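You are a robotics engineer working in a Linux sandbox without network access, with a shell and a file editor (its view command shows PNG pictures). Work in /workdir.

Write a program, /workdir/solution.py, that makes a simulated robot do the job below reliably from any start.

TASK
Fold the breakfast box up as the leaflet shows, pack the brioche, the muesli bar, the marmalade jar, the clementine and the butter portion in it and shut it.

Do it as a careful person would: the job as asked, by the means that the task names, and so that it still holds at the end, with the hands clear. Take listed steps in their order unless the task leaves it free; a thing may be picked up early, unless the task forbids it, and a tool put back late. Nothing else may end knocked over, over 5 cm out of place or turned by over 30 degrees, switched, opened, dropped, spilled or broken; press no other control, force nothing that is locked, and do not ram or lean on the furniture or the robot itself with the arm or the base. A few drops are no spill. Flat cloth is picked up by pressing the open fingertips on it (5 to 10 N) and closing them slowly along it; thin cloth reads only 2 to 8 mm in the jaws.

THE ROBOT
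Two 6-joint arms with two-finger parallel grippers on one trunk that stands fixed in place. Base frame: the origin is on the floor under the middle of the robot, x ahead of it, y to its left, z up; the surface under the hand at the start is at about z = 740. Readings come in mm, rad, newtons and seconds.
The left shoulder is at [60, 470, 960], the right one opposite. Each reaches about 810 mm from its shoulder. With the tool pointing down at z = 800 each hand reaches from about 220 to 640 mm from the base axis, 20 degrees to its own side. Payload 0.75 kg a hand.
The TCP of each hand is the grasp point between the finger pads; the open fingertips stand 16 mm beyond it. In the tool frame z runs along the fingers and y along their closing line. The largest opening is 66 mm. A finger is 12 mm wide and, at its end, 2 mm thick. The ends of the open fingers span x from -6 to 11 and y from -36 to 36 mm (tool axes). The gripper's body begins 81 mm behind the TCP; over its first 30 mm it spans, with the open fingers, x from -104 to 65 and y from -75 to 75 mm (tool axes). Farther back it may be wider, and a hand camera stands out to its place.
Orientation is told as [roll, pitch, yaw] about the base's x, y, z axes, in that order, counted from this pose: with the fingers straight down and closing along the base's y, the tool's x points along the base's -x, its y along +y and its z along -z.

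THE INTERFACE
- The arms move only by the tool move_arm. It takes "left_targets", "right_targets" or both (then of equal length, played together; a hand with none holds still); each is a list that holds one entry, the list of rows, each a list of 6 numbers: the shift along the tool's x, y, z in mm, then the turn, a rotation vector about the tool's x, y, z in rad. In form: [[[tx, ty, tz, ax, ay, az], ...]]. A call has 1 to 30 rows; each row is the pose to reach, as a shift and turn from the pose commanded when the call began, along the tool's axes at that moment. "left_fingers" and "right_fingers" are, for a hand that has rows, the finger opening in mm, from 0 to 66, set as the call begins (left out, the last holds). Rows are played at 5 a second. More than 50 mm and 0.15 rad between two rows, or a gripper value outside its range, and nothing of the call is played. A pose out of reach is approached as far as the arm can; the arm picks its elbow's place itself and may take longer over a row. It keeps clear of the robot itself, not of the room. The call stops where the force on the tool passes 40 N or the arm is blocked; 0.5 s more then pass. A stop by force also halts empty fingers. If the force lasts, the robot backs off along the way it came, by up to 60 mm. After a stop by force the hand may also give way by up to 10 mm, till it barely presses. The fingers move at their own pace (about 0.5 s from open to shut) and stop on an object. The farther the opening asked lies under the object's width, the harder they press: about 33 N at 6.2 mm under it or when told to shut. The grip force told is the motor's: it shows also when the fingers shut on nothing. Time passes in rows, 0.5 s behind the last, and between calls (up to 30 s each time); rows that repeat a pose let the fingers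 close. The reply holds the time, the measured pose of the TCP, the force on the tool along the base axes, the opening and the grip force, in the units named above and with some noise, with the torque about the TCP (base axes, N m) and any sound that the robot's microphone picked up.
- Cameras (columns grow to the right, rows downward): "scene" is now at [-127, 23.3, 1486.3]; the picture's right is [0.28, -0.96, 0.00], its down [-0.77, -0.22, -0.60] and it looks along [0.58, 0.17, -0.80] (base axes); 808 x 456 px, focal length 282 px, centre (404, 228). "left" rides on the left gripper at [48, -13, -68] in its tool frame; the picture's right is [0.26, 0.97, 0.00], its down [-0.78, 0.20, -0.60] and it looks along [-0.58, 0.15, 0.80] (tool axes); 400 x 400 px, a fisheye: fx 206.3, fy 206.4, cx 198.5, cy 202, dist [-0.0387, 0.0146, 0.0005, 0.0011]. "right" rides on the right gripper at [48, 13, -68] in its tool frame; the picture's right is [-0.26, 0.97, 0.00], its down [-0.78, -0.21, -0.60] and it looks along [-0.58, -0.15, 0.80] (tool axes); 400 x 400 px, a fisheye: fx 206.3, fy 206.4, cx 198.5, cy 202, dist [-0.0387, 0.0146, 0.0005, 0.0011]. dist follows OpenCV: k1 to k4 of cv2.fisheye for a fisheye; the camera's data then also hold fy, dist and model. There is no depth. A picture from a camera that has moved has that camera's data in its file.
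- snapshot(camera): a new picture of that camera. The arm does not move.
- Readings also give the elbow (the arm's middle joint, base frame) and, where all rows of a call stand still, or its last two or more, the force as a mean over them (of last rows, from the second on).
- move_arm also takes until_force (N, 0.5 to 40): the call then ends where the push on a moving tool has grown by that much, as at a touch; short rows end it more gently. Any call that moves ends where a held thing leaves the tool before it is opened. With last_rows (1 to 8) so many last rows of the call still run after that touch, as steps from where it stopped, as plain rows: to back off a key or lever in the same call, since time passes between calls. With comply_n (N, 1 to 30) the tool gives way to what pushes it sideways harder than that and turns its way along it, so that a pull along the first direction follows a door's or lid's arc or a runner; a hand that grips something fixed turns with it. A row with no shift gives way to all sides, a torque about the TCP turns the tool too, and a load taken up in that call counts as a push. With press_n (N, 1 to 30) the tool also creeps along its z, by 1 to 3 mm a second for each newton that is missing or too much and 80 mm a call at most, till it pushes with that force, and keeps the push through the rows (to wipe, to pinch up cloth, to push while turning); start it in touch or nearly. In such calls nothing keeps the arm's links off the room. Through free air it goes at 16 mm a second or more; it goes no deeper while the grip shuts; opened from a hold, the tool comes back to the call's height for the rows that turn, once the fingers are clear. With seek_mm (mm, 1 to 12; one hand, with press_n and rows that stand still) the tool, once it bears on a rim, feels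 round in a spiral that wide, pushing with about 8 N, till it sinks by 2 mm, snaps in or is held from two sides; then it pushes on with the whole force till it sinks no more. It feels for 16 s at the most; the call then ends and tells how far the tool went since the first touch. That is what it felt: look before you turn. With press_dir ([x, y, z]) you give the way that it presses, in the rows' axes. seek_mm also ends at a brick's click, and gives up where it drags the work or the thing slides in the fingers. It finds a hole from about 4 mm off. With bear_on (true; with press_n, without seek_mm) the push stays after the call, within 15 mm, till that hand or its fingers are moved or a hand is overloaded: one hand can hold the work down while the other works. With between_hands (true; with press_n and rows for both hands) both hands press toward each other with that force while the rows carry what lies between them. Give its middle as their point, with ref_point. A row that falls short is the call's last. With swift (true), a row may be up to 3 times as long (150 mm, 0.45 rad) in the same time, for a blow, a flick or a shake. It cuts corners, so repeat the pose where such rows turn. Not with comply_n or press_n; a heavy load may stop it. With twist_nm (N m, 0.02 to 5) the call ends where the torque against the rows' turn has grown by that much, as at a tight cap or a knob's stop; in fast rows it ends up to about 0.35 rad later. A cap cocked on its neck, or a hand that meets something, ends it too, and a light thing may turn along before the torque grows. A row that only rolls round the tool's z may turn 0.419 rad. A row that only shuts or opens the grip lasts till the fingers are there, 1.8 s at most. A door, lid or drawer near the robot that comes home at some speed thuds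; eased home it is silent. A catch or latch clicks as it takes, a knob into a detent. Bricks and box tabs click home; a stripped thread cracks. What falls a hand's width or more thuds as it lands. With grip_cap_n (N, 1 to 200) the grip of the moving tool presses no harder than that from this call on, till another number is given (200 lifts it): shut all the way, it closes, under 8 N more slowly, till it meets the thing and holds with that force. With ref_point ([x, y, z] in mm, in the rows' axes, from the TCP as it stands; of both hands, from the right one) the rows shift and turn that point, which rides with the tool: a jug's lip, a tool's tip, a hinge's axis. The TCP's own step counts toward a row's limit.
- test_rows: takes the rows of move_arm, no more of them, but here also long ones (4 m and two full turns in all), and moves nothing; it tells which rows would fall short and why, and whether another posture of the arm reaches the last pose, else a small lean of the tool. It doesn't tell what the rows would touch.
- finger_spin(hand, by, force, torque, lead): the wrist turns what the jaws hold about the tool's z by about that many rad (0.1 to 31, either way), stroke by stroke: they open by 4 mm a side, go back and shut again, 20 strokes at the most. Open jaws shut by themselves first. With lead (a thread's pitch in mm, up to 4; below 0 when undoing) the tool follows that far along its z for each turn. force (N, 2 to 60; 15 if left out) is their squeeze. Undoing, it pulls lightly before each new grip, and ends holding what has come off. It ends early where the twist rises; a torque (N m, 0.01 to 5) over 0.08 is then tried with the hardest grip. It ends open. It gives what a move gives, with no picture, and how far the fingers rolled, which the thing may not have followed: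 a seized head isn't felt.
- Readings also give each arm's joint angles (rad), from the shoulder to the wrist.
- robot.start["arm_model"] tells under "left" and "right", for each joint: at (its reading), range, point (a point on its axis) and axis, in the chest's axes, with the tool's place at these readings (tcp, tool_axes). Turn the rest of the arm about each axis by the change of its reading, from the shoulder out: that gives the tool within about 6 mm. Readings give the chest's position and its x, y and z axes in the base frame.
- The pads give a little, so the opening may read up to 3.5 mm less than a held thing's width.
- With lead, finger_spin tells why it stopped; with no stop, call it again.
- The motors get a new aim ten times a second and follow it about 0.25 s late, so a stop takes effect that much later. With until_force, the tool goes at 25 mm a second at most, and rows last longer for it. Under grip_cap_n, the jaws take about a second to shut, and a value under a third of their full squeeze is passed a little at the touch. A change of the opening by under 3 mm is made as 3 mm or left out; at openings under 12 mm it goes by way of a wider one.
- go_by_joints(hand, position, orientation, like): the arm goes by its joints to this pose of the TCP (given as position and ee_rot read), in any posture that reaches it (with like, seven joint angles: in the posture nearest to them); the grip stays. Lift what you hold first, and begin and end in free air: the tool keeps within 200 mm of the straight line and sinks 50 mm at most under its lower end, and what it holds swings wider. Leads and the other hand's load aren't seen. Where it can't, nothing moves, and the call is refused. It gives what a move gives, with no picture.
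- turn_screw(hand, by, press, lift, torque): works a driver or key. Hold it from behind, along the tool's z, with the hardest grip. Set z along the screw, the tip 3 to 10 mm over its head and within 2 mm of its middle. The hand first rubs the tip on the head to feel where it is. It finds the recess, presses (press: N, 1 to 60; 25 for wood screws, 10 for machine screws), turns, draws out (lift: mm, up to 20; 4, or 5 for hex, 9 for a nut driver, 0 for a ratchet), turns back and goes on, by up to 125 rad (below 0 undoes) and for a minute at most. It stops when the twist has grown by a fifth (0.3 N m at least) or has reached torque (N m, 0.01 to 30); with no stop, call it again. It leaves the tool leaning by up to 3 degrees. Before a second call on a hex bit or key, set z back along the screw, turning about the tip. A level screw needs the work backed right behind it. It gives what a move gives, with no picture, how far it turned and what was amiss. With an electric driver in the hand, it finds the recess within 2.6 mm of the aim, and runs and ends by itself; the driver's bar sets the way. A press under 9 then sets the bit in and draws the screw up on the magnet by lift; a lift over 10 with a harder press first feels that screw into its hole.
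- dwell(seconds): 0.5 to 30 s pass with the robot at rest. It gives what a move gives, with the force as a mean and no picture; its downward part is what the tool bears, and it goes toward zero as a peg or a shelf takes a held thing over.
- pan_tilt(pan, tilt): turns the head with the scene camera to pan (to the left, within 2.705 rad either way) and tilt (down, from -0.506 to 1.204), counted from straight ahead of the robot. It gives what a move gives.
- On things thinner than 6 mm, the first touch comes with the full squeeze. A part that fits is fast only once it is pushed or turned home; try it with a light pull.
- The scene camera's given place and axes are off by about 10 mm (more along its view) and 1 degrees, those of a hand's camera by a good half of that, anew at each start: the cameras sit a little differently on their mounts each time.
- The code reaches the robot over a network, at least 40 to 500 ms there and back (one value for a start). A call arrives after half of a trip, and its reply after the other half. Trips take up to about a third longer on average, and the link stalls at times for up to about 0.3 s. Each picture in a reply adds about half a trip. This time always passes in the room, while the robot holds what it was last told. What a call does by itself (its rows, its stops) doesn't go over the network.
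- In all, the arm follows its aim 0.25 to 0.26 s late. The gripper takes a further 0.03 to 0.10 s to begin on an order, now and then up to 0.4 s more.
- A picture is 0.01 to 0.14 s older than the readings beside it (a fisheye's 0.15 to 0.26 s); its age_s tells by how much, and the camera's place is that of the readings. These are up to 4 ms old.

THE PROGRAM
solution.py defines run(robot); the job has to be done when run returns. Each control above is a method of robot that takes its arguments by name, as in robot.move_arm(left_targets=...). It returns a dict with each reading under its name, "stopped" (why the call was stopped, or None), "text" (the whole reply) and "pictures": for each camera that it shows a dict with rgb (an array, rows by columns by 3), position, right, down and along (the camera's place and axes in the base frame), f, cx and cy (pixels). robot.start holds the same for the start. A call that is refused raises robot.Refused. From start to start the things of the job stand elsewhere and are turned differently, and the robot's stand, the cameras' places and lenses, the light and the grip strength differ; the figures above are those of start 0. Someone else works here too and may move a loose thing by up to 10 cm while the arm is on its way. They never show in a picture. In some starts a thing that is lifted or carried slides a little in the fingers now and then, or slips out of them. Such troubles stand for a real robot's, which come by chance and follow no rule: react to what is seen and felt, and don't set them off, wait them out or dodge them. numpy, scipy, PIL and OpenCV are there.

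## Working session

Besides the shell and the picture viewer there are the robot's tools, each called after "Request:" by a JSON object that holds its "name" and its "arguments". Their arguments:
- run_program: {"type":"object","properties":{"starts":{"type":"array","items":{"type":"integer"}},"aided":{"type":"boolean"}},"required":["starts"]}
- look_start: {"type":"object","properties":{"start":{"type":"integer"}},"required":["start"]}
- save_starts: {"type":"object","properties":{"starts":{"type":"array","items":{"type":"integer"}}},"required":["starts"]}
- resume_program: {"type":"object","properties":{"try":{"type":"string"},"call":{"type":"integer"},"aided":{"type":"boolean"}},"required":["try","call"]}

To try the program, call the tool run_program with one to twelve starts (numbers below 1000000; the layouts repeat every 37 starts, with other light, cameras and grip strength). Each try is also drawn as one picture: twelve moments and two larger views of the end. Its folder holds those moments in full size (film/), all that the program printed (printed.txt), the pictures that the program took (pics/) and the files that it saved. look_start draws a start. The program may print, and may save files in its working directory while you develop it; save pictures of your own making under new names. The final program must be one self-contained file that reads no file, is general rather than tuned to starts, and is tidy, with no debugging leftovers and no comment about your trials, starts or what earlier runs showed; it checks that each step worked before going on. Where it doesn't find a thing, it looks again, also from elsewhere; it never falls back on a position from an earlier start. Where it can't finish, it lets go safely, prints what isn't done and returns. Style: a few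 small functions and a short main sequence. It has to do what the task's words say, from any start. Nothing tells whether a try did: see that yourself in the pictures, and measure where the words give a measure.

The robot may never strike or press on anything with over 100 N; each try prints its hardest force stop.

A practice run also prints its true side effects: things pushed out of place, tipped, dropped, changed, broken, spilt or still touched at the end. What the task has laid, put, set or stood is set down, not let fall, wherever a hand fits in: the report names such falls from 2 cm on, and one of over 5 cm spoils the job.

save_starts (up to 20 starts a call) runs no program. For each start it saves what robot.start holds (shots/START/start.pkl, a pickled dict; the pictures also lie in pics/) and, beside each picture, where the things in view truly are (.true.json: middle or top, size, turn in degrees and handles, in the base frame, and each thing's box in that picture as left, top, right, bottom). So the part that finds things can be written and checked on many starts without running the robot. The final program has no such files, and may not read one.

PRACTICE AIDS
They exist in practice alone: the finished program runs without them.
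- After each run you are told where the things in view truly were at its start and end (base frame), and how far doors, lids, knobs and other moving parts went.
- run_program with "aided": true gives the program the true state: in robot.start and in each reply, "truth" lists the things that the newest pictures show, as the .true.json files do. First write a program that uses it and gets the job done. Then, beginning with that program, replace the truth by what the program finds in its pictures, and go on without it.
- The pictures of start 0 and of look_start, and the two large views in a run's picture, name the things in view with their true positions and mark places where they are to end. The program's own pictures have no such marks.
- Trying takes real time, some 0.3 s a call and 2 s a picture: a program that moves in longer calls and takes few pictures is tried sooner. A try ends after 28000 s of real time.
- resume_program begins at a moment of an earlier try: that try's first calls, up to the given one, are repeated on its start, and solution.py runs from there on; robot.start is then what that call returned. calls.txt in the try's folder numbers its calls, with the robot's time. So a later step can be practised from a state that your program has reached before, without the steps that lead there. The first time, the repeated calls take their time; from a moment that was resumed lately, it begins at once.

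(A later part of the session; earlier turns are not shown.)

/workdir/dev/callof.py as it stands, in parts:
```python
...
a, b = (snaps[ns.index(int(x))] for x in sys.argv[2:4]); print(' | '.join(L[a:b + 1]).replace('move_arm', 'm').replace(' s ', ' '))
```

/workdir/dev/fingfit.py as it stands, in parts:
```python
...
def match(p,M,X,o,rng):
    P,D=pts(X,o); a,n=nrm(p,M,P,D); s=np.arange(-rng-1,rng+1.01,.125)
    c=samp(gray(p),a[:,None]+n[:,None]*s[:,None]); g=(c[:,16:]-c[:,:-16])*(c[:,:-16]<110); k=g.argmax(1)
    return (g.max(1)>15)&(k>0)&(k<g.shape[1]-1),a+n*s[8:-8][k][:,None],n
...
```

```bash
cd /workdir; sed -n 1434,1655p solution.py; cat dev/rep.py | head -80; ls runs/148_start187
```

```text
# ---------------------------------------------------------------- packing

FINGER = ((0, 2, -6, 6), (-12, 7, -10, 8), (-24, 12, -15, 10), (-39, 19, -21, 12), (-55, 24, -26, 14))   # z, thickness, x from, to


def grasps(food, skew=False):
    """Hands that grip a food, in its frame, the widths that they grip and how awkward they are."""
    yaws = range(0, 180, 15) if food.round else (0, 90) if food.slab[0] < 50 else (0,)
    ways = grid(yaws, range(-48, 49, 6), [0] if food.round else (-14, -7, 0, 7, 14), [0], [0])
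    if skew and not food.round:
        ways = grid(yaws, range(-48, 49, 12), (-14, 0, 14), (-17, 0, 17), np.array([-0.3, 0, 0.3]) * (food.slab[0] - 30))
    yaw, pitch, roll, askew, shift = ways.T
    widths = np.where(yaw == 90, *food.slab[:2])
    heights = np.maximum(food.grip_height, 3 + (widths / 2 + 6) * np.abs(roll) * DEG)
    turns = Rotation.from_euler("ZYX", np.c_[yaw + askew, pitch, roll] * DEG).as_matrix()
    hands = np.array([pose((x, 0, z + 8), R @ DOWN) for x, z, R in zip(shift, heights, turns)])
    return backed(hands, -8), widths, np.abs(ways[:, 1:]) @ (1 / 150, 1 / 50, 1 / 150, 1 / 250)


def tray_gap(box, points):
    """How far points lie outside the space between the walls, with the back wall still leaning out."""
    return slab_gap(apply(inv(box.frame), points) + (0, 12, 0), 200, 200, np.inf, 2)


def handling(job, arm, food, frames, hands, widths, awkwardness):
    """How well an arm can hold a food at each of these frames, for each way round of the hand and each grasp."""
    poses, others = frames[:, None] @ hands, [other for other in job.room.food if other is not food]
    fingers = np.array([[(x, s * (width / 2 + 4 + y), z, 1) for z, thickness, *xs in FINGER for x in xs
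                         for y in (0, thickness) for s in (-1, 1)] + list(HAND.T) for width in widths])
    scores = []
    for flip, ease in zip(FLIPS, job.room.eases(arm, np.stack([raised(poses, 40), poses], -3), False)):
        points = fingers @ np.swapaxes((poses @ flip)[..., :3, :], -1, -2)
        gap = tray_gap(job.box, points)
        gap = np.maximum(np.where(tray_gap(job.box, poses[..., None, :3, 3]) < 0, -gap, gap - 10), points[..., 2] - TABLE - 62)
        gap = np.minimum(gap, nearest(others, points)).min(-1)
        ease = np.minimum(ease, platform_gap(points).min(-1) / 15)
        scores.append(np.minimum(np.minimum(ease * 1.5, 1 - awkwardness), 0.6 + 0.4 * np.tanh(gap / 8) - awkwardness / 2))
    return np.array(scores)


def best_transfer(job, food, arms, targets, skew=False):
    """The best way to take a food to one of these frames: score, arm, grasp, width and frame."""
    hands, widths, _ = ways = grasps(food, skew)
    scores = np.array([handling(job, arm, food, np.array([food.frame, *targets]), *ways) for arm in arms])
    scores = np.minimum(scores[:, :, :1], scores[:, :, 1:]) + 0.1 * (scores[:, :, :1] + scores[:, :, 1:])
    arm, flip, target, grasp = best = np.unravel_index(scores.argmax(), scores.shape)
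    return scores[best], arms[arm], hands[grasp] @ FLIPS[flip], widths[grasp], targets[target]


def slots(job, food):
    x, y, angle = food.slot
    return [job.box.frame @ pose((x, y, CARD), rz((angle + a) * DEG)) for a in range(0, 360, 30 if food.round else 180)]


def plan_stopover(job, food, arms, taken, onward):
    """Like best_transfer: to a place on the table, clear of these points, where the onward arm can take it again."""
    places = grid(range(280, 541, 20), range(-120, 341, 20), range(0, 360, 30))
    outline = spread(places, grid(*(np.linspace(-side / 2, side / 2, 4) for side in food.slab[:2]), [5]))
    x, y, _ = np.moveaxis(apply(inv(job.room.table), outline), -1, 0)
    clear = KDTree(taken[:, :2]).query(outline[..., :2], distance_upper_bound=150)[0].clip(0, 150)
    others = nearest([other for other in job.room.food if other is not food], outline)
    gap = np.min([clear - 10, others, x - 10, TABLE_SIZE[1] - 15 - y, job.room.gap(outline)], (0, 2))
    if gap.max() < 2:
        return (0,) + (None,) * 4
    frames, clear, gap = (values[gap >= 2] for values in (lying(places), clear.min(1), gap))
    upright = np.array([pose(UP * food.grip_height, DOWN)]), [food.slab[1]], 0
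    reach = {arm: handling(job, arm, food, frames, *upright).max((0, 2)) for arm in {*arms, onward}}
    plans = []
    for arm in arms:
        worth = np.min([reach[arm] + 0.3, reach[onward], gap / 15], 0) + (gap + clear) / 1500
        targets = list(frames[np.argsort(worth)[-24:]])
        plain = best_transfer(job, food, [arm], targets)
        plans.append(plain if plain[0] > 0.3 else best_transfer(job, food, [arm], targets[::2], True))
    return max(plans, key=lambda plan: plan[0])


def plan_packing(job, food, arms):
    """Like best_transfer: to the box if that can be done, which adds 2 to the score, else to a stopover."""
    direct = best_transfer(job, food, arms, slots(job, food))
    if direct[0] > (0.1 if food.fetched and not food.packed else 0.55):
        return direct[0] + 2, *direct[1:]
    return plan_stopover(job, food, arms, job.box.points(), job.body.right)


def drag_out(job, food, arm):
    """Presses lightly on a food that lies too near the platform to be gripped, and draws it out into the open."""
    def over(x, z):
        return pose((max(x, food.frame[0, 3]), food.frame[1, 3], TABLE + food.slab[2] + z), ry(44 * DEG) @ DOWN) @ FLIPS[1]
    body = job.body
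    body.travel(arm, over(245, 58), 10)
    job.seek(food, job.view(arm), [], food.frame[:2, 3], 120)
    body.move(arm, [over(194, 18), over(189, 9)], 4)
    unloaded = arm.force[2]
    for z in range(8, -9, -1):
        body.move(arm, [over(187, z)])
        if arm.force[2] > unloaded + 3:
            break
    body.withdraw(arm, [over(300, z), over(300, 60)], 8)


def swivel(job, food, arm):
    """Pushes one end of a food that no hand can grip, so that it comes to point at the arm's shoulder."""
    body, (length, width, *_) = job.body, food.slab
    x, y, _ = np.sign(apply(inv(food.frame), arm.shoulder))
    pushes = [np.array([reaching(arm, apply(food.frame, (end * x * length * 0.3, -end * y * (width / 2 + d), 9)), tilt) @ flip
                        for d in (28, -20)]) for end in (1, -1) for tilt in (20, 35, 48) for flip in FLIPS]
    eases = np.minimum(job.room.eases(arm, np.array(pushes), False)[0], 0.6)
    if eases.max() < 0:
        return
    start, end = pushes[eases.argmax()]
    body.travel(arm, raised(start, 60), 0)
    body.move(arm, [start, end, blend(end, start, 0.2), raised(blend(end, start, 0.2), 70)], 8)


def carry(job, arm, food, start, end):
    """Carries a gripped food, high enough even if it slides to the fingertips. Tells whether it is still held."""
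    line, others = np.linspace(start[:3, 3], end[:3, 3], 16), [other for other in job.room.food if other is not food]
    reach = food.slab[0] / 2 + 30
    obstacle = 68 if tray_gap(job.box, line).min() < reach else 42 if nearest(others, line).min() < reach else 0
    height = max(15, obstacle + food.slab[2] - food.grip_height)
    turns = [arm.tip_at(q)[:3, :3] for q in np.linspace(*(arm.joints_for(raised(T, height)) for T in (start, end)), 16)]
    way = [pose(p + UP * height, R) for p, R in zip(line, turns)]
    held, before = arm.opening - 12, job.box.frame
    if not job.body.move(arm, way, 12, free=True, holding=True):
        return False
    if tray_gap(job.box, line[-1]) < 0:
        job.look(arm)
        end = job.box.frame @ inv(before) @ end
    return job.body.move(arm, [raised(end, height), raised(end, 6), end], 6, holding=True) and arm.opening > held


def close_in(job, food, arm, planner):
    """Brings a hand over a food till its camera sees it there. Tells whether it does."""
    height, others = 80, [other for other in job.room.food if other is not food]
    for _ in range(4):
        expected, (score, _, hand, *_) = food.frame[:3, 3], planner(job, food, [arm])
        if score < 0.05:
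            break
        job.body.travel(arm, raised(food.frame @ hand, height), 66)
        if not job.seek(food, job.view(arm), others, expected[:2], 120):
            height += 35
        elif np.linalg.norm(food.frame[:3, 3] - expected) < 25:
            return True
    return False


def transfer(job, food, arm, planner):
    """Takes a food to where the planner wants it. Gives the plan's score, or 0 if the food didn't get there."""
    body = job.body
    if not close_in(job, food, arm, planner):
        return 0
    score, _, hand, width, target = planner(job, food, [arm])
    if score < 0.05:
        return 0
    start, end = food.frame @ hand, target @ hand
    body.swing(arm, [arm.joints_for(raised(start, 70))], min(66, width + 18))
    body.move(arm, [raised(start, 12), start], 6)
    body.move(arm, [raised(start, np.clip(start[2, 3] - 3 - arm.tip[2, 3], -6, 0))], 3)
    body.grip(arm, 0, food.squeeze, 10)
    gripped = arm.opening > width - 18
    arrived = gripped and carry(job, arm, food, start, raised(end @ inv(start) @ arm.tip, 1.5))
    if arrived:
        food.frame = target
    if gripped:
        food.packed = food.left_inside = tray_gap(job.box, arm.tip[:3, 3]) < 15
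        food.dropped = food.packed and not arrived
    body.withdraw(arm, [arm.aim] * 3 + [raised(arm.aim, 80)], 8, min(66, arm.opening + 10))
    return score * arrived


def clear_way(job, taken):
    """Sets aside the food that lies where the box or the hands are about to go, at these points."""
    body, planner = job.body, partial(plan_stopover, taken=taken, onward=job.body.left)
    for _ in range(8):
        foods = [food for food in job.room.loose if nearest([food], taken).min() < 8]
        plans = {food: planner(job, food, body.arms) for food in foods}
        food = max(plans, key=lambda food: plans[food][0], default=None)
        if food is None or plans[food][0] < 0.1:
            return
        arm = plans[food][1]
        body.retire(body.left if arm is body.right else body.right)
        transfer(job, food, arm, planner)
        body.retire(arm)
        job.locate_food([job.view()])


def plan_corners(box):
    return np.array([box.frame @ pose((x, y, 10), rz(45 * DEG) @ DOWN) for x, y in ((60, -50), (60, 50), (-40, 50), (-60, 190))])


def food_astray(job):
    """The food that is seen outside the tray or where it fell. Once all has been set down, each is looked for again."""
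    def astray(foods):
        return [food for food in foods if food.dropped or not food.packed]
    view, due = job.view(), astray(job.room.food)
    job.box = track(job.box, [view], {})
    return astray(job.locate_food(job.overviews(), due) if due else job.locate_food([view], job.room.food))


def pack(job):
    body = job.body
    place_box(job, [(body.right, plan_corners)], FRONT_HANDLES)
    body.retire(body.right)
    for _ in range(24):
        plans = {food: plan_packing(job, food, body.arms) for food in food_astray(job)}
        due = [food for food in plans if not food.packed or plans[food][0] > 2 and food.misses < 5]
        if not due:
            break
        food = max(due, key=lambda food: (food.packed, plans[food][0] - food.misses - tray_gap(job.box, food.frame[:3, 3]) / 1000))
        score, arm, *_ = plans[food]
        if score < 0.1:
            arm = min(body.arms, key=lambda arm: np.linalg.norm(food.frame[:3, 3] - arm.shoulder))
            (drag_out if food.frame[0, 3] < 275 else swivel)(job, food, arm)
        else:
            score = transfer(job, food, arm, plan_packing)
            food.fetched = food.fetched or score > 0
        body.retire(arm)
        food.misses += score < 0.1
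    if job.room.loose:
        raise Trouble("not packed: " + ", ".join(food.name for food in job.room.loose))


import sys, glob, json, pickle, os, re
src = ''.join(open(f'/workdir/dev/{p}.py').read() for p in 'p1_arm p2_box p2b_food p3_room p4_see p5_fold p6_front p7_lid p7b_pack p8_job p9_run'.split())
exec(src); dbg_food = rp = st = fp = lambda *a: None
np.set_printoptions(suppress=True, precision=1, linewidth=200)
class Replay(Job):
    def __init__(s, run):
        s.dir = f'/workdir/runs/{run}/pics/'; start = pickle.load(open('/workdir/shots/84/start.pkl', 'rb'))
        s.arms = {n: Arm(n, start) for n in ('left', 'right')}
        s.given = {n: inv(a.reading) @ View(start['pictures'][n]).frame for n, a in s.arms.items()}
        s.files = {int(os.path.basename(f).split('_')[0]): f for f in glob.glob(s.dir + '*.png') if '/000_' not in f}; s.ns = sorted(s.files)
        cache = s.dir + '../cal.pkl'
        if not os.path.exists(cache):
            first = [n for n in s.ns if 'left' in s.files[n]][0]
            scene = View(s.pic([n for n in s.ns if n < first][-1])); blank, _ = find_blank(scene); shots = {}
            for name, arm in s.arms.items():
                shots[arm] = [(View(s.pic(n)), s.q(n), 66.) for n in s.ns if name in s.files[n]][:5]
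            box = calibrate(scene, blank, shots)
            pickle.dump((box.frame, scene.frame, find_leaflet(scene), find_table(scene, find_leaflet(scene)), [(a.offsets, a.mount) for a in s.arms.values()]), open(cache, 'wb'))
        F, s.head, lf, tb, cal = pickle.load(open(cache, 'rb')); s.box, s.room = Box(F), Room(lf, tb)
        for a, c in zip(s.arms.values(), cal): a.offsets, a.mount = c
    def name(s, n): return s.files[n][:-4].split('_')[-1]
    def pic(s, n): return dict(json.load(open(s.files[n][:-3] + 'json')), rgb=cv2.imread(s.files[n])[..., ::-1].copy())
    def q(s, n): return s.arms[s.name(n)].joints(View(s.pic(n)).frame @ inv(s.given[s.name(n)]))
    def tip(s, n): return s.arms[s.name(n)].tip_at(s.q(n))
    def v(s, n):
        if s.name(n) == 'scene': return View(s.pic(n), s.head)
        a = s.arms[s.name(n)]; return View(s.pic(n), a.forward(s.q(n) + a.offsets) @ a.mount)
def overlay(view, boxes, k=2):
    im = cv2.resize(np.asarray(view.lens['rgb']), None, fx=k, fy=k, interpolation=cv2.INTER_CUBIC)
    for b, c in zip(boxes, ((0, 255, 0), (255, 0, 0), (0, 80, 255))):
        P = (view.project(contours(b, view)[2]) + .5) * k - .5
        for p in P: cv2.circle(im, tuple(np.clip(p, -9, 5000).round().astype(int).tolist()), 1, c, -1)
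    if 'dist' not in view.lens:
        x, y = np.clip(P.mean(0).astype(int) - 250, 0, np.array(im.shape[1::-1]) - 500); im = im[y:y + 500, x:x + 500]
    return cv2.resize(im, (500, 500), interpolation=cv2.INTER_AREA)
def show(*ims): cv2.imwrite('/tmp/o.png', np.hstack(ims)[..., ::-1])
exec(open(sys.argv[1]).read()) if len(sys.argv) > 1 else exec(sys.stdin.read())
calls.txt
film
film.png
pics
printed.txt
solution.py
```

```bash
cd /workdir; cat dev/p2b_food.py; cat /tmp/peek.py
```

```text
# ---------------------------------------------------------------- the food
# A colour is log(red / green) + i log(green / blue), with the table taken as grey.

CRUST, GREEN, GOLD, YELLOW, BLUE = 0.28 + 0.33j, -0.4 + 0.28j, 0.15 + 0.52j, 0.08 + 0.38j, -0.17 - 0.15j
PEEL = [0.55 + 0.85j, 0.45 + 0.88j]


def slab_gap(points, length, width, height, corner):
    """How far points lie outside a slab with round corners; negative inside it."""
    q = np.abs(points[..., :2]) - (length / 2 - corner, width / 2 - corner)
    return np.maximum(np.linalg.norm(np.maximum(q, 0), axis=-1) + np.minimum(q.max(-1), 0) - corner, points[..., 2] - height)


class Food:
    """A thing to pack: its slab, its place in the box, how it is gripped, how clearly it has to show from afar,
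    and its coloured patches (slab, colours)."""

    def __init__(self, name, slab, slot, grip_height, squeeze, clearness, *patches):
        self.name, self.slab, self.slot, self.clearness, self.patches = name, slab, slot, clearness, patches
        self.grip_height, self.squeeze, self.round = grip_height, squeeze, slab[0] == slab[1]
        self.frame, self.misses = None, 0
        self.fetched = self.packed = self.left_inside = self.dropped = False

    def gap(self, points):
        return slab_gap(apply(inv(self.frame), points), *self.slab)


def nearest(foods, points):
    """How far points lie from the nearest of these foods that has been seen."""
    return np.min([np.full(points.shape[:-1], 500)] + [food.gap(points) for food in foods if food.frame is not None], 0)


def breakfast():
    return [Food("muesli bar", (115, 33, 18, 2), (-10, 1, 0), 6, 4, 0.28, ((115, 35, 9, 2), [GREEN])),
            Food("butter portion", (44, 32, 16, 2), (64, -40, 90), 6, 3, 0.28, ((46, 36, 9, 2), [YELLOW, BLUE]),
                 ((44, 15, 15, 2), [BLUE])),
            Food("clementine", (52, 52, 38, 26), (-43, 50, 0), 11, 4, 0.38, ((52, 52, 19, 26), PEEL)),
            Food("marmalade jar", (40, 40, 40, 20), (42, 48, 0), 14, 9, 0.5, ((39, 39, 38, 19), [GOLD])),
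            Food("brioche", (115, 52, 34, 10), (-18, -59, 0), 11, 3, 0.42, ((84, 46, 16, 19), [CRUST]))]
def run(robot):
    print("\n".join(l[:200] for l in robot.start["text"].split("\n") if not l.startswith(("chest", "head")) and "joint" not in l and "elbow" not in l and "torque:" not in l))
```

```bash
cd /workdir; cat > /tmp/carries.py <<'E'
import glob, sys, re
for run in sys.argv[1:]:
  for d in sorted(glob.glob(f'/workdir/runs/{run}_start*')):
    L=[l.split() for l in open(d+'/calls.txt') if re.match(r'\d+ ',l)]
    n=[int(l[0]) for l in L]; t=[float(l[1]) for l in L]; k=[l[3] for l in L]
    dt=[0]+[b-a for a,b in zip(t,t[1:])]
    out=[]
    for i in range(6,len(L)-6):
        if k[i]==k[i-1]==k[i-2]==k[i-3]=='move_arm' and 3.0<dt[i]<5.2 and .55<dt[i-1]<1.75 and 2.5<dt[i-2]<4.2 and 'snapshot' in k[i-6:i-3]:
            j=i+1; s=[]
            while k[j]=='move_arm': s.append(f'{dt[j]:.1f}'); j+=1
            out.append((n[i],s,k[j]))
    ab=[(a,s) for a,s,e in out if e=='snapshot' and (len(s)<4 or float(s[0])<3)]
    print(d[14:],len(out),'grips; cut short:',[(a,' '.join(s)) for a,s in ab])
E
python /tmp/carries.py 139 140 142 143 148
```

```text
139_start122 9 grips; cut short: []
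139_start123 9 grips; cut short: []
139_start124 9 grips; cut short: []
139_start125 12 grips; cut short: []
139_start126 9 grips; cut short: [(533, '7.0 3.2 4.5')]
139_start127 10 grips; cut short: []
139_start128 11 grips; cut short: []
139_start129 11 grips; cut short: []
139_start130 9 grips; cut short: []
139_start131 10 grips; cut short: [(299, '3.9 3.2 4.1')]
139_start132 11 grips; cut short: []
139_start158 11 grips; cut short: []
140_start133 12 grips; cut short: []
140_start134 9 grips; cut short: []
140_start135 11 grips; cut short: []
140_start136 10 grips; cut short: []
140_start137 10 grips; cut short: [(565, '4.4 3.5 4.6')]
140_start138 9 grips; cut short: [(567, '6.6 3.3 3.6')]
140_start140 12 grips; cut short: [(324, '2.2 3.4 3.3')]
140_start141 12 grips; cut short: []
140_start142 9 grips; cut short: []
140_start143 8 grips; cut short: []
140_start144 10 grips; cut short: []
140_start145 10 grips; cut short: []
142_start180 8 grips; cut short: []
143_start143 8 grips; cut short: []
143_start222 12 grips; cut short: []
143_start223 9 grips; cut short: []
143_start224 7 grips; cut short: []
143_start229 10 grips; cut short: [(509, '3.9 3.2 5.2')]
143_start242 14 grips; cut short: []
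143_start246 10 grips; cut short: []
143_start248 10 grips; cut short: []
143_start249 10 grips; cut short: []
143_start253 9 grips; cut short: []
143_start257 9 grips; cut short: []
143_start258 20 grips; cut short: [(263, '2.4 3.2 3.9'), (275, '2.5 3.2 3.9'), (288, '2.5 3.3 4.0'), (300, '2.0 3.2 4.0')]
148_start185 11 grips; cut short: []
148_start186 9 grips; cut short: []
148_start187 9 grips; cut short: [(585, '2.3 3.2 4.5')]
148_start192 11 grips; cut short: [(514, '2.1 3.3 5.3')]
148_start205 13 grips; cut short: [(590, '4.0 3.3 4.3')]
148_start209 11 grips; cut short: []
148_start211 9 grips; cut short: []
148_start216 8 grips; cut short: []
148_start217 8 grips; cut short: []
148_start220 9 grips; cut short: []
148_start221 12 grips; cut short: []
```

```bash
cd /workdir; cat dev/callof.py; cat > /tmp/slips.py <<'E'
import glob, re, cv2, numpy as np, os
def pics(d):
    return sorted((int(os.path.basename(f).split('_')[0]),f) for f in glob.glob(f'/workdir/runs/{d}/pics/*.png') if '/000_' not in f)
rows=[]
for d,c in (('143_start229',509),('148_start192',514),('148_start205',590),('148_start187',585)):
    L=[l.split() for l in open(f'/workdir/runs/{d}/calls.txt') if re.match(r'\d+ ',l)]
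    snaps=[int(l[0]) for l in L if l[3]=='snapshot']; P=pics(d); print(d,len(snaps),len(P))
    P=P[-len(snaps):]
    b=[f for s,(n,f) in zip(snaps,P) if s<c]; a=[f for s,(n,f) in zip(snaps,P) if s>c]
    row=[]
    for f in (b[-2],b[-1],a[0]):
        im=cv2.imread(f)
        im=cv2.resize(im[170:370,240:540],(600,400),interpolation=cv2.INTER_CUBIC) if 'scene' in f else im
        cv2.putText(im,d[-3:]+' '+os.path.basename(f),(3,15),0,.5,(0,0,255)); row.append(im)
    rows.append(np.hstack(row))
cv2.imwrite('/tmp/o.png',np.vstack(rows))
E
python /tmp/slips.py
```

```text
import sys, glob, os
run = sys.argv[1]
ns = sorted(int(os.path.basename(f).split('_')[0]) for f in glob.glob(f'/workdir/runs/{run}/pics/*.png') if '/000_' not in f)
L = open(f'/workdir/runs/{run}/calls.txt').read().split('\n'); snaps = [i for i, l in enumerate(L) if 'snapshot' in l]
assert len(snaps) == len(ns), (len(snaps), len(ns))
a, b = (snaps[ns.index(int(x))] for x in sys.argv[2:4]); print(' | '.join(L[a:b + 1]).replace('move_arm', 'm').replace(' s ', ' '))
143_start229 179 179
148_start192 176 176
148_start205 176 176
148_start187 163 163
```

View /tmp/o.png

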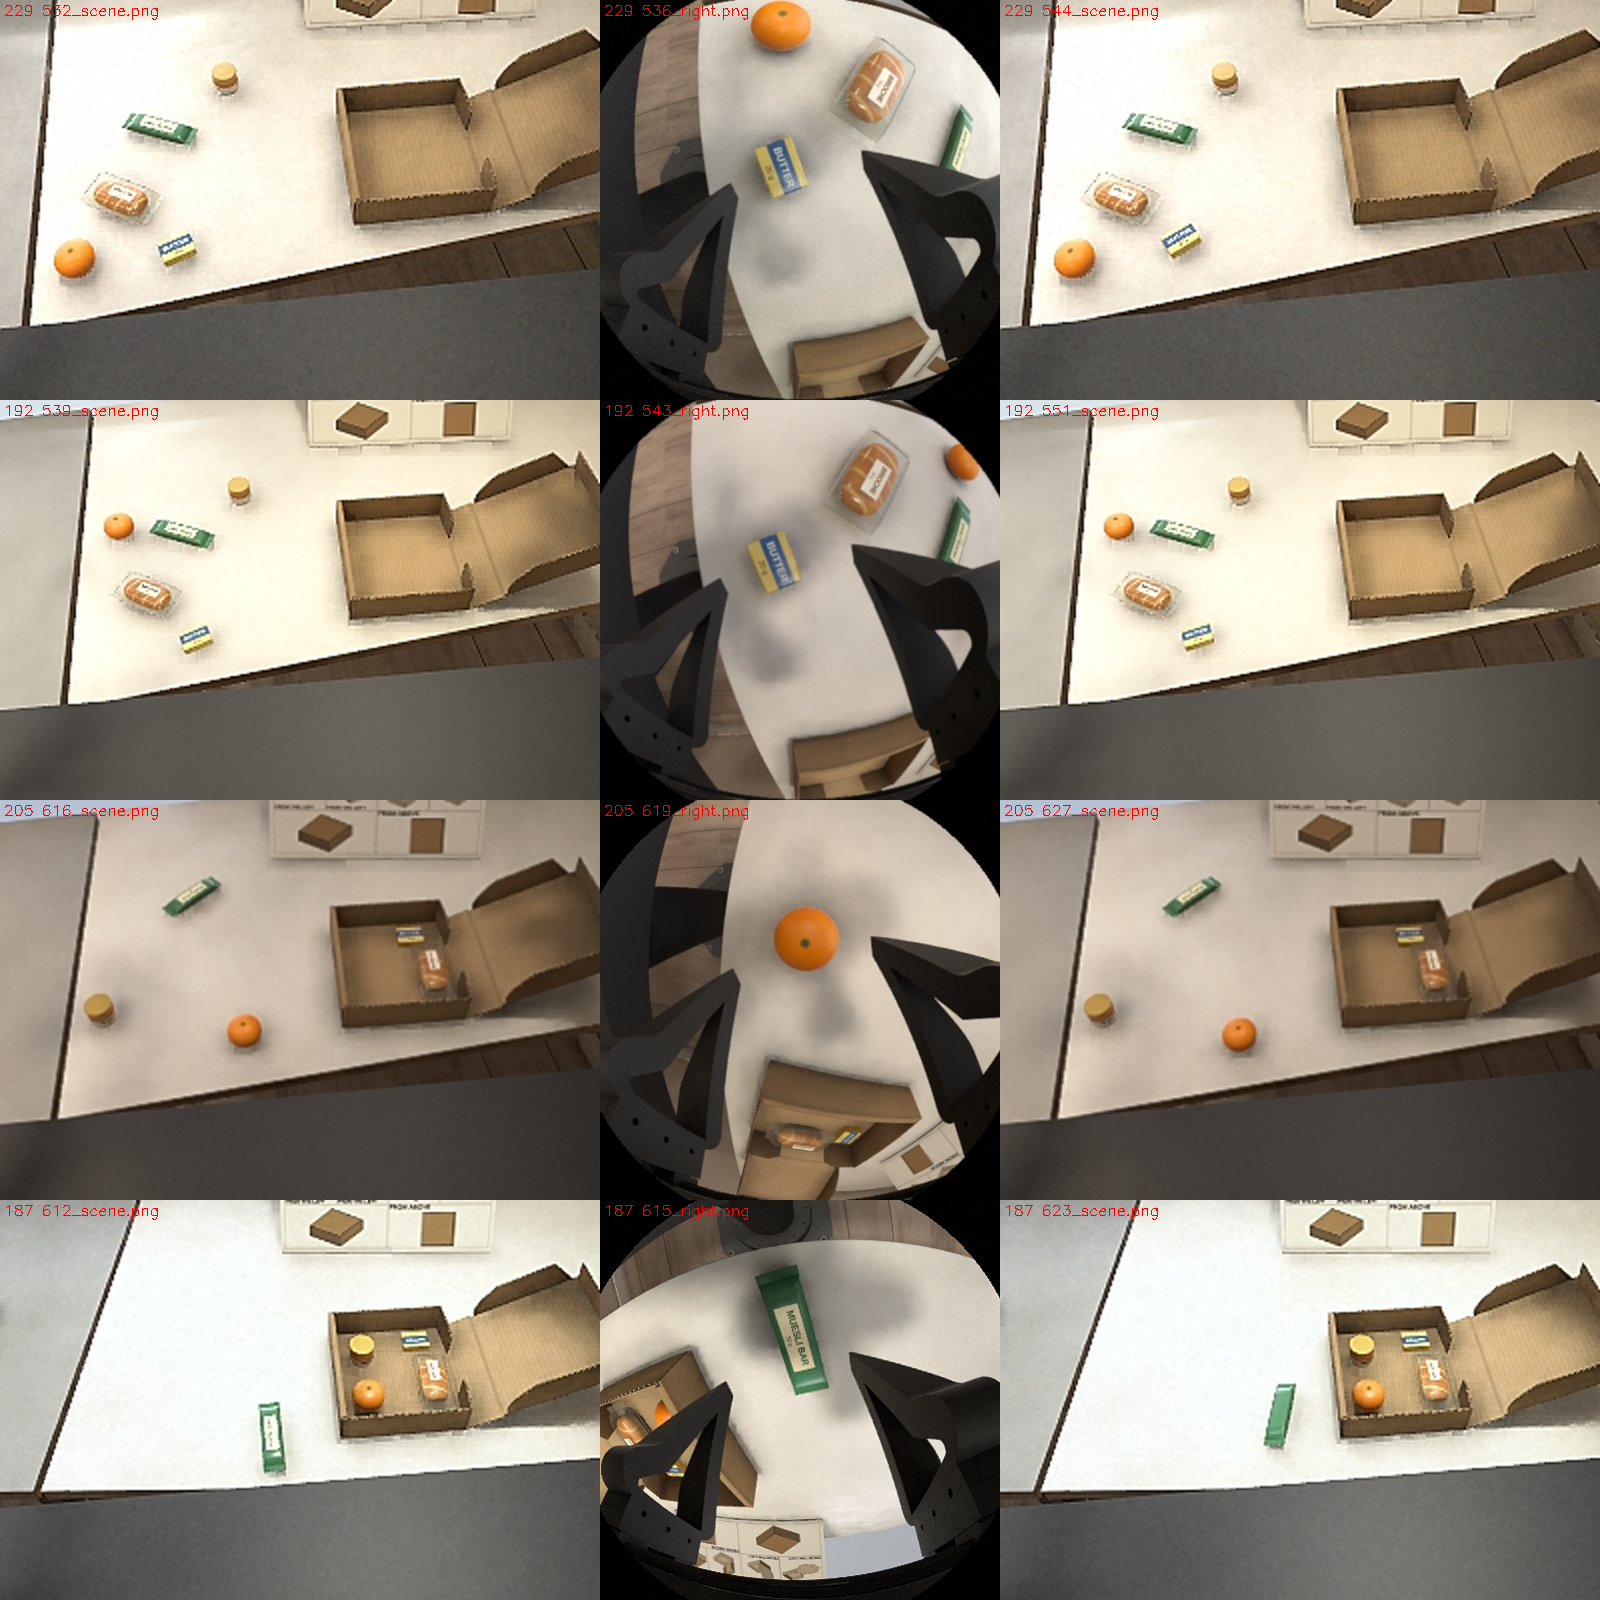

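```bash
cd /workdir; cmp solution.py /tmp/sol_141.py && echo same; ls runs | sed 's/.*start//' | sort -nu | tail -8 | tr '\n' ' '; ls shots | sort -n | tail -5 | tr '\n' ' '
```

```text
same
229 242 246 248 249 253 257 258 36 64 83 84 89 
```

Request:
{"name": "run_program", "arguments": {"starts": [3703,3704,3705,3706,3708,3709,3710,3711,3712,3713,3714,3728]}}

```text
start 3703: the program ran to its end; ended at 1836 s after 734 calls; force stops 1, the hardest at 40 N; side effects: none; picture: runs/149_start3703/film.png
truly, at the start (base frame, mm): breakfast box middle [427.0, -372.0, 741.0], turned 145.0 degrees; brioche middle [413.0, 128.0, 757.0], turned 63.0 degrees; breakfast box inside top [426.0, -373.0, 743.0], turned 145.0 degrees; muesli bar middle [468.0, -38.0, 749.0], turned 115.0 degrees; marmalade jar middle [576.0, 115.0, 760.0], turned 137.0 degrees; clementine middle [365.0, -37.0, 759.0], turned -173.0 degrees; butter portion middle [580.0, -35.0, 748.0], turned -107.0 degrees; breakfast box right front ear middle [391.0, -197.0, 741.0], turned to -0.0 degrees (shut 90.0, open 0.0); breakfast box right side middle [320.0, -297.0, 741.0], turned to 0.0 degrees (shut 90.0, open 0.0); breakfast box front wall middle [500.0, -269.0, 741.0], turned to -0.0 degrees (shut 90.0, open 0.0); breakfast box wall top middle [518.0, -243.0, 741.0], turned to -0.0 degrees (shut 90.0, open 0.0); breakfast box inner wall middle [537.0, -217.0, 741.0], turned to -0.0 degrees (shut 90.0, open 0.0); breakfast box right back ear middle [250.0, -397.0, 741.0], turned to 0.0 degrees (shut 90.0, open 0.0); breakfast box back wall middle [355.0, -475.0, 741.0], turned to -0.0 degrees (shut 90.0, open 0.0); breakfast box left front ear middle [604.0, -347.0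, 741.0], turned to -0.0 degrees (shut 90.0, open 0.0); breakfast box left side middle [534.0, -447.0, 741.0], turned to 0.0 degrees (shut 90.0, open 0.0)
truly, at the end (base frame, mm): breakfast box middle [455.0, -182.0, 741.0], turned -173.0 degrees; breakfast box inside top [455.0, -184.0, 743.0], turned -173.0 degrees; name card middle [433.0, 541.0, 766.0], turned -91.0 degrees; name card middle [385.0, 542.0, 766.0], turned -91.0 degrees; breakfast box right back ear middle [395.0, -284.0, 771.0], turned to 89.5 degrees (shut 90.0, open 0.0); breakfast box back wall middle [467.0, -279.0, 771.0], turned to 87.9 degrees (shut 90.0, open 0.0); card holder middle [409.0, 541.0, 748.0], turned -91.0 degrees; breakfast box left back ear middle [539.0, -266.0, 771.0], turned to 89.5 degrees (shut 90.0, open 0.0); breakfast box lid middle [456.0, -189.0, 796.0], turned to 94.0 degrees (shut 90.0, open 0.0); hopper lid middle [550.0, 556.0, 756.0], turned -91.0 degrees; breakfast box right lid wing middle [359.0, -199.0, 773.0], turned to 89.4 degrees (shut 90.0, open 0.0); breakfast box right side middle [354.0, -195.0, 771.0], turned to 89.6 degrees (shut 90.0, open 0.0); breakfast box left lid wing middle [552.0, -174.0, 773.0], turned to 89.2 degrees (shut 90.0, open 0.0); cereal chute middle [457.0, 710.0, 782.0], turned -91.0 degrees; cereal hopper middle [567.0, 689.0, 789.0], turned -91.0 degrees; breakfast box left side middle [556.0, -169.0, 771.0], turned to 89.6 degrees (shut 90.0, open 0.0)
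truly, parts that move: breakfast box right front ear turns from 90 (shut) to 0 (open) degrees: -0 at the start, -26.7 to 150 on the way, 89.6 at the end; breakfast box right side turns from 90 (shut) to 0 (open) degrees: 0 at the start, -0.3 to 147 on the way, 89.6 at the end; breakfast box front wall turns from 90 (shut) to 0 (open) degrees: -0 at the start, -4.7 to 90.8 on the way, 89.6 at the end; breakfast box wall top turns from 90 (shut) to 0 (open) degrees: -0 at the start, -2.5 to 92.5 on the way, 82.2 at the end; breakfast box inner wall turns from 90 (shut) to 0 (open) degrees: -0 at the start, -2.2 to 112.6 on the way, 97 at the end; breakfast box right back ear turns from 90 (shut) to 0 (open) degrees: 0 at the start, -25.4 to 149.5 on the way, 89.5 at the end; breakfast box back wall turns from 90 (shut) to 0 (open) degrees: -0 at the start, -1.1 to 88 on the way, 87.9 at the end; breakfast box left front ear turns from 90 (shut) to 0 (open) degrees: -0 at the start, -22.4 to 149.9 on the way, 89.6 at the end
The box is folded, packed and shut.

start 3704: the program ran to its end; ended at 1876 s after 728 calls; force stops 0; side effects: none; picture: runs/149_start3704/film.png
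truly, at the start (base frame, mm): breakfast box middle [487.0, -150.0, 741.0], turned -169.0 degrees; brioche middle [332.0, 200.0, 757.0], turned 72.0 degrees; breakfast box inside top [487.0, -152.0, 743.0], turned -169.0 degrees; muesli bar middle [428.0, 297.0, 749.0], turned -106.0 degrees; marmalade jar middle [602.0, 286.0, 760.0], turned 122.0 degrees; clementine middle [690.0, 212.0, 759.0], turned 112.0 degrees; butter portion middle [554.0, 146.0, 748.0], turned -4.0 degrees; breakfast box right front ear middle [335.0, -55.0, 741.0], turned to -0.0 degrees (shut 90.0, open 0.0); breakfast box right side middle [359.0, -175.0, 741.0], turned to 0.0 degrees (shut 90.0, open 0.0); breakfast box front wall middle [463.0, -26.0, 741.0], turned to -0.0 degrees (shut 90.0, open 0.0); breakfast box wall top middle [456.0, 5.0, 741.0], turned to -0.0 degrees (shut 90.0, open 0.0); breakfast box inner wall middle [450.0, 37.0, 741.0], turned to -0.0 degrees (shut 90.0, open 0.0); breakfast box right back ear middle [383.0, -295.0, 741.0], turned to 0.0 degrees (shut 90.0, open 0.0); breakfast box back wall middle [511.0, -273.0, 741.0], turned to -0.0 degrees (shut 90.0, open 0.0); breakfast box left front ear middle [591.0, -4.0, 741.0], turned to -0.0 degrees (shut 90.0, open 0.0); breakfast box left side middle [615.0, -125.0, 741.0], turned to 0.0 degrees (shut 90.0, open 0.0)
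truly, at the end (base frame, mm): breakfast box middle [445.0, -175.0, 741.0], turned -172.0 degrees; breakfast box inside top [446.0, -176.0, 743.0], turned -172.0 degrees; breakfast box right back ear middle [386.0, -277.0, 771.0], turned to 89.5 degrees (shut 90.0, open 0.0); breakfast box back wall middle [458.0, -271.0, 771.0], turned to 87.9 degrees (shut 90.0, open 0.0); breakfast box left back ear middle [529.0, -258.0, 771.0], turned to 89.5 degrees (shut 90.0, open 0.0); breakfast box lid middle [446.0, -182.0, 797.0], turned to 93.8 degrees (shut 90.0, open 0.0); name card middle [426.0, 632.0, 766.0], turned -89.0 degrees; name card middle [378.0, 631.0, 766.0], turned -89.0 degrees; breakfast box right lid wing middle [349.0, -192.0, 774.0], turned to 88.8 degrees (shut 90.0, open 0.0); breakfast box right side middle [345.0, -188.0, 771.0], turned to 89.6 degrees (shut 90.0, open 0.0); card holder middle [402.0, 631.0, 748.0], turned -89.0 degrees; breakfast box left lid wing middle [543.0, -166.0, 774.0], turned to 88.3 degrees (shut 90.0, open 0.0); breakfast box left side middle [546.0, -161.0, 771.0], turned to 89.6 degrees (shut 90.0, open 0.0); hopper lid middle [541.0, 651.0, 756.0], turned -89.0 degrees; breakfast box wall top middle [433.0, -82.0, 800.0], turned to 80.4 degrees (shut 90.0, open 0.0)
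truly, parts that move: breakfast box right front ear turns from 90 (shut) to 0 (open) degrees: -0 at the start, -21.6 to 149.7 on the way, 89.6 at the end; breakfast box right side turns from 90 (shut) to 0 (open) degrees: 0 at the start, -0.1 to 144.8 on the way, 89.6 at the end; breakfast box front wall turns from 90 (shut) to 0 (open) degrees: -0 at the start, -3.7 to 91 on the way, 89.6 at the end; breakfast box wall top turns from 90 (shut) to 0 (open) degrees: -0 at the start, -1.8 to 93.7 on the way, 80.4 at the end; breakfast box inner wall turns from 90 (shut) to 0 (open) degrees: -0 at the start, -1.5 to 118.8 on the way, 98.8 at the end; breakfast box right back ear turns from 90 (shut) to 0 (open) degrees: 0 at the start, -19.9 to 149.3 on the way, 89.5 at the end; breakfast box back wall turns from 90 (shut) to 0 (open) degrees: -0 at the start, -1 to 88.3 on the way, 87.9 at the end; breakfast box left front ear turns from 90 (shut) to 0 (open) degrees: -0 at the start, -20.6 to 149.7 on the way, 89.6 at the end
The box is folded, packed and shut.

start 3705: the program ran to its end; ended at 2406 s after 959 calls; force stops 0; side effects: bb clementine on the floor; bb clementine was dropped, not set down; picture: runs/149_start3705/film.png
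truly, at the start (base frame, mm): breakfast box middle [334.0, -258.0, 741.0], turned -179.0 degrees; brioche middle [384.0, 14.0, 757.0], turned -96.0 degrees; breakfast box inside top [334.0, -259.0, 743.0], turned -179.0 degrees; muesli bar middle [463.0, 160.0, 749.0], turned 40.0 degrees; marmalade jar middle [603.0, -69.0, 760.0], turned -152.0 degrees; clementine middle [302.0, 114.0, 759.0], turned -75.0 degrees; butter portion middle [510.0, -24.0, 748.0], turned -29.0 degrees; breakfast box front wall middle [332.0, -132.0, 741.0], turned to -0.0 degrees (shut 90.0, open 0.0); breakfast box left side middle [465.0, -255.0, 741.0], turned to 0.0 degrees (shut 90.0, open 0.0); breakfast box wall top middle [331.0, -100.0, 741.0], turned to -0.0 degrees (shut 90.0, open 0.0); breakfast box left front ear middle [462.0, -133.0, 741.0], turned to -0.0 degrees (shut 90.0, open 0.0); breakfast box inner wall middle [331.0, -68.0, 741.0], turned to -0.0 degrees (shut 90.0, open 0.0); breakfast box right side middle [203.0, -260.0, 741.0], turned to -0.0 degrees (shut 90.0, open 0.0); breakfast box back wall middle [336.0, -383.0, 741.0], turned to -0.0 degrees (shut 90.0, open 0.0); breakfast box right front ear middle [201.0, -137.0, 741.0], turned to -0.0 degrees (shut 90.0, open 0.0); breakfast box left back ear middle [467.0, -378.0, 741.0], turned to 0.0 degrees (shut 90.0, open 0.0)
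truly, at the end (base frame, mm): breakfast box middle [452.0, -221.0, 741.0], turned 172.0 degrees; brioche middle [427.0, -280.0, 760.0], turned 172.0 degrees; breakfast box inside top [452.0, -222.0, 743.0], turned 172.0 degrees; muesli bar middle [447.0, -214.0, 752.0], turned 171.0 degrees; marmalade jar middle [505.0, -179.0, 763.0], turned -70.0 degrees; butter portion middle [513.0, -269.0, 751.0], turned 82.0 degrees; breakfast box lid flap middle [413.0, -522.0, 876.0], turned to 78.7 degrees (shut 90.0, open 0.0); breakfast box right lid wing middle [327.0, -428.0, 833.0], turned to 90.6 degrees (shut 90.0, open 0.0); breakfast box left lid wing middle [520.0, -454.0, 833.0], turned to 87.6 degrees (shut 90.0, open 0.0); breakfast box lid middle [422.0, -448.0, 811.0], turned to -1.7 degrees (shut 90.0, open 0.0); name card middle [449.0, 477.0, 766.0], turned -93.0 degrees; name card middle [401.0, 479.0, 766.0], turned -93.0 degrees; breakfast box right back ear middle [368.0, -306.0, 771.0], turned to 85.8 degrees (shut 90.0, open 0.0); breakfast box back wall middle [436.0, -342.0, 755.0], turned to 28.6 degrees (shut 90.0, open 0.0); breakfast box left back ear middle [512.0, -325.0, 771.0], turned to 84.9 degrees (shut 90.0, open 0.0); card holder middle [425.0, 478.0, 748.0], turned -93.0 degrees
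truly, parts that move: breakfast box front wall turns from 90 (shut) to 0 (open) degrees: -0 at the start, -2.1 to 90.7 on the way, 89.5 at the end; breakfast box left side turns from 90 (shut) to 0 (open) degrees: 0 at the start, -0.1 to 146.4 on the way, 89.7 at the end; breakfast box wall top turns from 90 (shut) to 0 (open) degrees: -0 at the start, -0.6 to 94.5 on the way, 83.9 at the end; breakfast box left front ear turns from 90 (shut) to 0 (open) degrees: -0 at the start, -23.8 to 147.8 on the way, 89.6 at the end; breakfast box inner wall turns from 90 (shut) to 0 (open) degrees: -0 at the start, -0.4 to 114.4 on the way, 95.4 at the end; breakfast box right side turns from 90 (shut) to 0 (open) degrees: -0 at the start, -0.1 to 146.7 on the way, 89.7 at the end; breakfast box back wall turns from 90 (shut) to 0 (open) degrees: -0 at the start, -0.6 to 89.1 on the way, 28.6 at the end; breakfast box right front ear turns from 90 (shut) to 0 (open) degrees: -0 at the start, -25.9 to 149.4 on the way, 89.6 at the end
Trouble: not packed: clementine
Trouble: not packed: clementine
Trouble: not packed: clementine
Not done: pack the food; shut the lid

start 3706: the program ran to its end; ended at 2005 s after 784 calls; force stops 0; side effects: none; picture: runs/149_start3706/film.png
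truly, at the start (base frame, mm): breakfast box middle [347.0, -245.0, 741.0], turned 138.0 degrees; brioche middle [345.0, 165.0, 757.0], turned -169.0 degrees; breakfast box inside top [345.0, -246.0, 743.0], turned 138.0 degrees; muesli bar middle [577.0, 59.0, 749.0], turned -81.0 degrees; marmalade jar middle [452.0, 134.0, 760.0], turned 44.0 degrees; clementine middle [310.0, 18.0, 759.0], turned 129.0 degrees; butter portion middle [452.0, 12.0, 748.0], turned 73.0 degrees; breakfast box front wall middle [431.0, -152.0, 741.0], turned to -0.0 degrees (shut 90.0, open 0.0); breakfast box wall top middle [453.0, -128.0, 741.0], turned to -0.0 degrees (shut 90.0, open 0.0); breakfast box inner wall middle [474.0, -104.0, 741.0], turned to -0.0 degrees (shut 90.0, open 0.0); breakfast box right front ear middle [332.0, -66.0, 741.0], turned to -0.0 degrees (shut 90.0, open 0.0); breakfast box right side middle [250.0, -157.0, 741.0], turned to 0.0 degrees (shut 90.0, open 0.0); breakfast box left front ear middle [526.0, -242.0, 741.0], turned to -0.0 degrees (shut 90.0, open 0.0); breakfast box left side middle [443.0, -333.0, 741.0], turned to 0.0 degrees (shut 90.0, open 0.0); breakfast box back wall middle [262.0, -338.0, 741.0], turned to -0.0 degrees (shut 90.0, open 0.0); breakfast box right back ear middle [168.0, -248.0, 741.0], turned to 0.0 degrees (shut 90.0, open 0.0)
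truly, at the end (base frame, mm): breakfast box inside top [394.0, -162.0, 743.0], turned 180.0 degrees; name card middle [388.0, 512.0, 766.0], turned -95.0 degrees; name card middle [340.0, 516.0, 766.0], turned -95.0 degrees; breakfast box back wall middle [393.0, -258.0, 771.0], turned to 87.9 degrees (shut 90.0, open 0.0); card holder middle [364.0, 514.0, 748.0], turned -95.0 degrees; leaflet middle [674.0, -370.0, 873.0], turned -85.0 degrees; breakfast box left back ear middle [465.0, -254.0, 771.0], turned to 89.5 degrees (shut 90.0, open 0.0); hopper lid middle [505.0, 519.0, 756.0], turned -95.0 degrees; breakfast box right back ear middle [321.0, -253.0, 771.0], turned to 89.5 degrees (shut 90.0, open 0.0); breakfast box lid middle [394.0, -167.0, 796.0], turned to 94.1 degrees (shut 90.0, open 0.0); cereal hopper middle [531.0, 650.0, 789.0], turned -95.0 degrees; cereal chute middle [423.0, 680.0, 782.0], turned -95.0 degrees; breakfast box left lid wing middle [491.0, -165.0, 773.0], turned to 89.2 degrees (shut 90.0, open 0.0); breakfast box left side middle [495.0, -161.0, 771.0], turned to 89.6 degrees (shut 90.0, open 0.0); breakfast box right side middle [292.0, -159.0, 771.0], turned to 89.6 degrees (shut 90.0, open 0.0); paddle wheel middle [324.0, 688.0, 760.0], turned -95.0 degrees
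truly, parts that move: breakfast box front wall turns from 90 (shut) to 0 (open) degrees: -0 at the start, -2.5 to 90.7 on the way, 89.6 at the end; breakfast box wall top turns from 90 (shut) to 0 (open) degrees: -0 at the start, -1 to 94 on the way, 82.7 at the end; breakfast box inner wall turns from 90 (shut) to 0 (open) degrees: -0 at the start, -0.8 to 115.8 on the way, 96.5 at the end; breakfast box right front ear turns from 90 (shut) to 0 (open) degrees: -0 at the start, -23 to 149.7 on the way, 89.7 at the end; breakfast box right side turns from 90 (shut) to 0 (open) degrees: 0 at the start, 0 to 145.5 on the way, 89.6 at the end; breakfast box left front ear turns from 90 (shut) to 0 (open) degrees: -0 at the start, -24.6 to 149.1 on the way, 89.6 at the end; breakfast box left side turns from 90 (shut) to 0 (open) degrees: 0 at the start, -0.5 to 146.7 on the way, 89.6 at the end; breakfast box back wall turns from 90 (shut) to 0 (open) degrees: -0 at the start, -2.2 to 88.6 on the way, 87.9 at the end
The box is folded, packed and shut.

start 3708: the program ran to its end; ended at 1834 s after 724 calls; force stops 1, the hardest at 43 N; side effects: none; picture: runs/149_start3708/film.png
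truly, at the start (base frame, mm): breakfast box middle [417.0, -275.0, 741.0], turned 173.0 degrees; brioche middle [323.0, 23.0, 757.0], turned -36.0 degrees; breakfast box inside top [417.0, -277.0, 743.0], turned 173.0 degrees; muesli bar middle [467.0, 167.0, 749.0], turned -62.0 degrees; marmalade jar middle [573.0, 77.0, 760.0], turned -77.0 degrees; clementine middle [511.0, -9.0, 759.0], turned 92.0 degrees; butter portion middle [294.0, 124.0, 748.0], turned 136.0 degrees; breakfast box front wall middle [431.0, -150.0, 741.0], turned to -0.0 degrees (shut 90.0, open 0.0); breakfast box right side middle [287.0, -260.0, 741.0], turned to 0.0 degrees (shut 90.0, open 0.0); breakfast box wall top middle [435.0, -118.0, 741.0], turned to -0.0 degrees (shut 90.0, open 0.0); breakfast box left side middle [547.0, -290.0, 741.0], turned to 0.0 degrees (shut 90.0, open 0.0); breakfast box right front ear middle [301.0, -138.0, 741.0], turned to -0.0 degrees (shut 90.0, open 0.0); breakfast box back wall middle [402.0, -400.0, 741.0], turned to -0.0 degrees (shut 90.0, open 0.0); breakfast box inner wall middle [439.0, -86.0, 741.0], turned to -0.0 degrees (shut 90.0, open 0.0); breakfast box left front ear middle [560.0, -168.0, 741.0], turned to -0.0 degrees (shut 90.0, open 0.0); breakfast box right back ear middle [273.0, -382.0, 741.0], turned to 0.0 degrees (shut 90.0, open 0.0)
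truly, at the end (base frame, mm): breakfast box inside top [449.0, -190.0, 743.0], turned -172.0 degrees; name card middle [457.0, 488.0, 766.0], turned -95.0 degrees; name card middle [409.0, 492.0, 766.0], turned -95.0 degrees; breakfast box right back ear middle [390.0, -291.0, 771.0], turned to 89.5 degrees (shut 90.0, open 0.0); breakfast box back wall middle [462.0, -285.0, 771.0], turned to 87.9 degrees (shut 90.0, open 0.0); card holder middle [433.0, 490.0, 748.0], turned -95.0 degrees; breakfast box left back ear middle [533.0, -270.0, 771.0], turned to 89.5 degrees (shut 90.0, open 0.0); breakfast box lid middle [449.0, -195.0, 797.0], turned to 93.5 degrees (shut 90.0, open 0.0); hopper lid middle [574.0, 494.0, 756.0], turned -95.0 degrees; breakfast box right lid wing middle [353.0, -206.0, 774.0], turned to 88.8 degrees (shut 90.0, open 0.0); breakfast box right side middle [348.0, -202.0, 771.0], turned to 89.6 degrees (shut 90.0, open 0.0); cereal chute middle [493.0, 655.0, 782.0], turned -95.0 degrees; cereal hopper middle [601.0, 625.0, 789.0], turned -95.0 degrees; paddle wheel middle [394.0, 664.0, 760.0], turned -95.0 degrees; breakfast box left side middle [549.0, -173.0, 771.0], turned to 89.6 degrees (shut 90.0, open 0.0); breakfast box wall top middle [435.0, -95.0, 800.0], turned to 81.4 degrees (shut 90.0, open 0.0)
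truly, parts that move: breakfast box front wall turns from 90 (shut) to 0 (open) degrees: -0 at the start, -1.7 to 91.2 on the way, 89.6 at the end; breakfast box right side turns from 90 (shut) to 0 (open) degrees: 0 at the start, 0 to 145.3 on the way, 89.6 at the end; breakfast box wall top turns from 90 (shut) to 0 (open) degrees: -0 at the start, -0.1 to 93.1 on the way, 81.4 at the end; breakfast box left side turns from 90 (shut) to 0 (open) degrees: 0 at the start, -0.4 to 144.7 on the way, 89.6 at the end; breakfast box right front ear turns from 90 (shut) to 0 (open) degrees: -0 at the start, -22.2 to 149.7 on the way, 89.6 at the end; breakfast box back wall turns from 90 (shut) to 0 (open) degrees: -0 at the start, -0.7 to 89.5 on the way, 87.9 at the end; breakfast box inner wall turns from 90 (shut) to 0 (open) degrees: -0 at the start, -0 to 118.3 on the way, 97.8 at the end; breakfast box left front ear turns from 90 (shut) to 0 (open) degrees: -0 at the start, -19 to 147.3 on the way, 89.6 at the end
The box is folded, packed and shut.

start 3709: the program ran to its end; ended at 2838 s after 1224 calls; force stops 1, the hardest at 44 N; side effects: bb marmalade was dropped, not set down; marmalade jar was let fall 7 cm into its place; picture: runs/149_start3709/film.png
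truly, at the start (base frame, mm): breakfast box middle [331.0, -234.0, 741.0], turned 150.0 degrees; brioche middle [566.0, -22.0, 757.0], turned -65.0 degrees; breakfast box inside top [330.0, -235.0, 743.0], turned 150.0 degrees; muesli bar middle [305.0, 159.0, 749.0], turned -2.0 degrees; marmalade jar middle [427.0, 38.0, 760.0], turned -179.0 degrees; clementine middle [290.0, 43.0, 759.0], turned 46.0 degrees; butter portion middle [413.0, 117.0, 748.0], turned 142.0 degrees; breakfast box front wall middle [393.0, -124.0, 741.0], turned to -0.0 degrees (shut 90.0, open 0.0); breakfast box wall top middle [409.0, -96.0, 741.0], turned to -0.0 degrees (shut 90.0, open 0.0); breakfast box left side middle [444.0, -298.0, 741.0], turned to 0.0 degrees (shut 90.0, open 0.0); breakfast box inner wall middle [424.0, -68.0, 741.0], turned to -0.0 degrees (shut 90.0, open 0.0); breakfast box left front ear middle [505.0, -191.0, 741.0], turned to -0.0 degrees (shut 90.0, open 0.0); breakfast box right front ear middle [278.0, -63.0, 741.0], turned to -0.0 degrees (shut 90.0, open 0.0); breakfast box right side middle [217.0, -169.0, 741.0], turned to 0.0 degrees (shut 90.0, open 0.0); breakfast box back wall middle [269.0, -343.0, 741.0], turned to -0.0 degrees (shut 90.0, open 0.0); breakfast box left back ear middle [384.0, -405.0, 741.0], turned to 0.0 degrees (shut 90.0, open 0.0)
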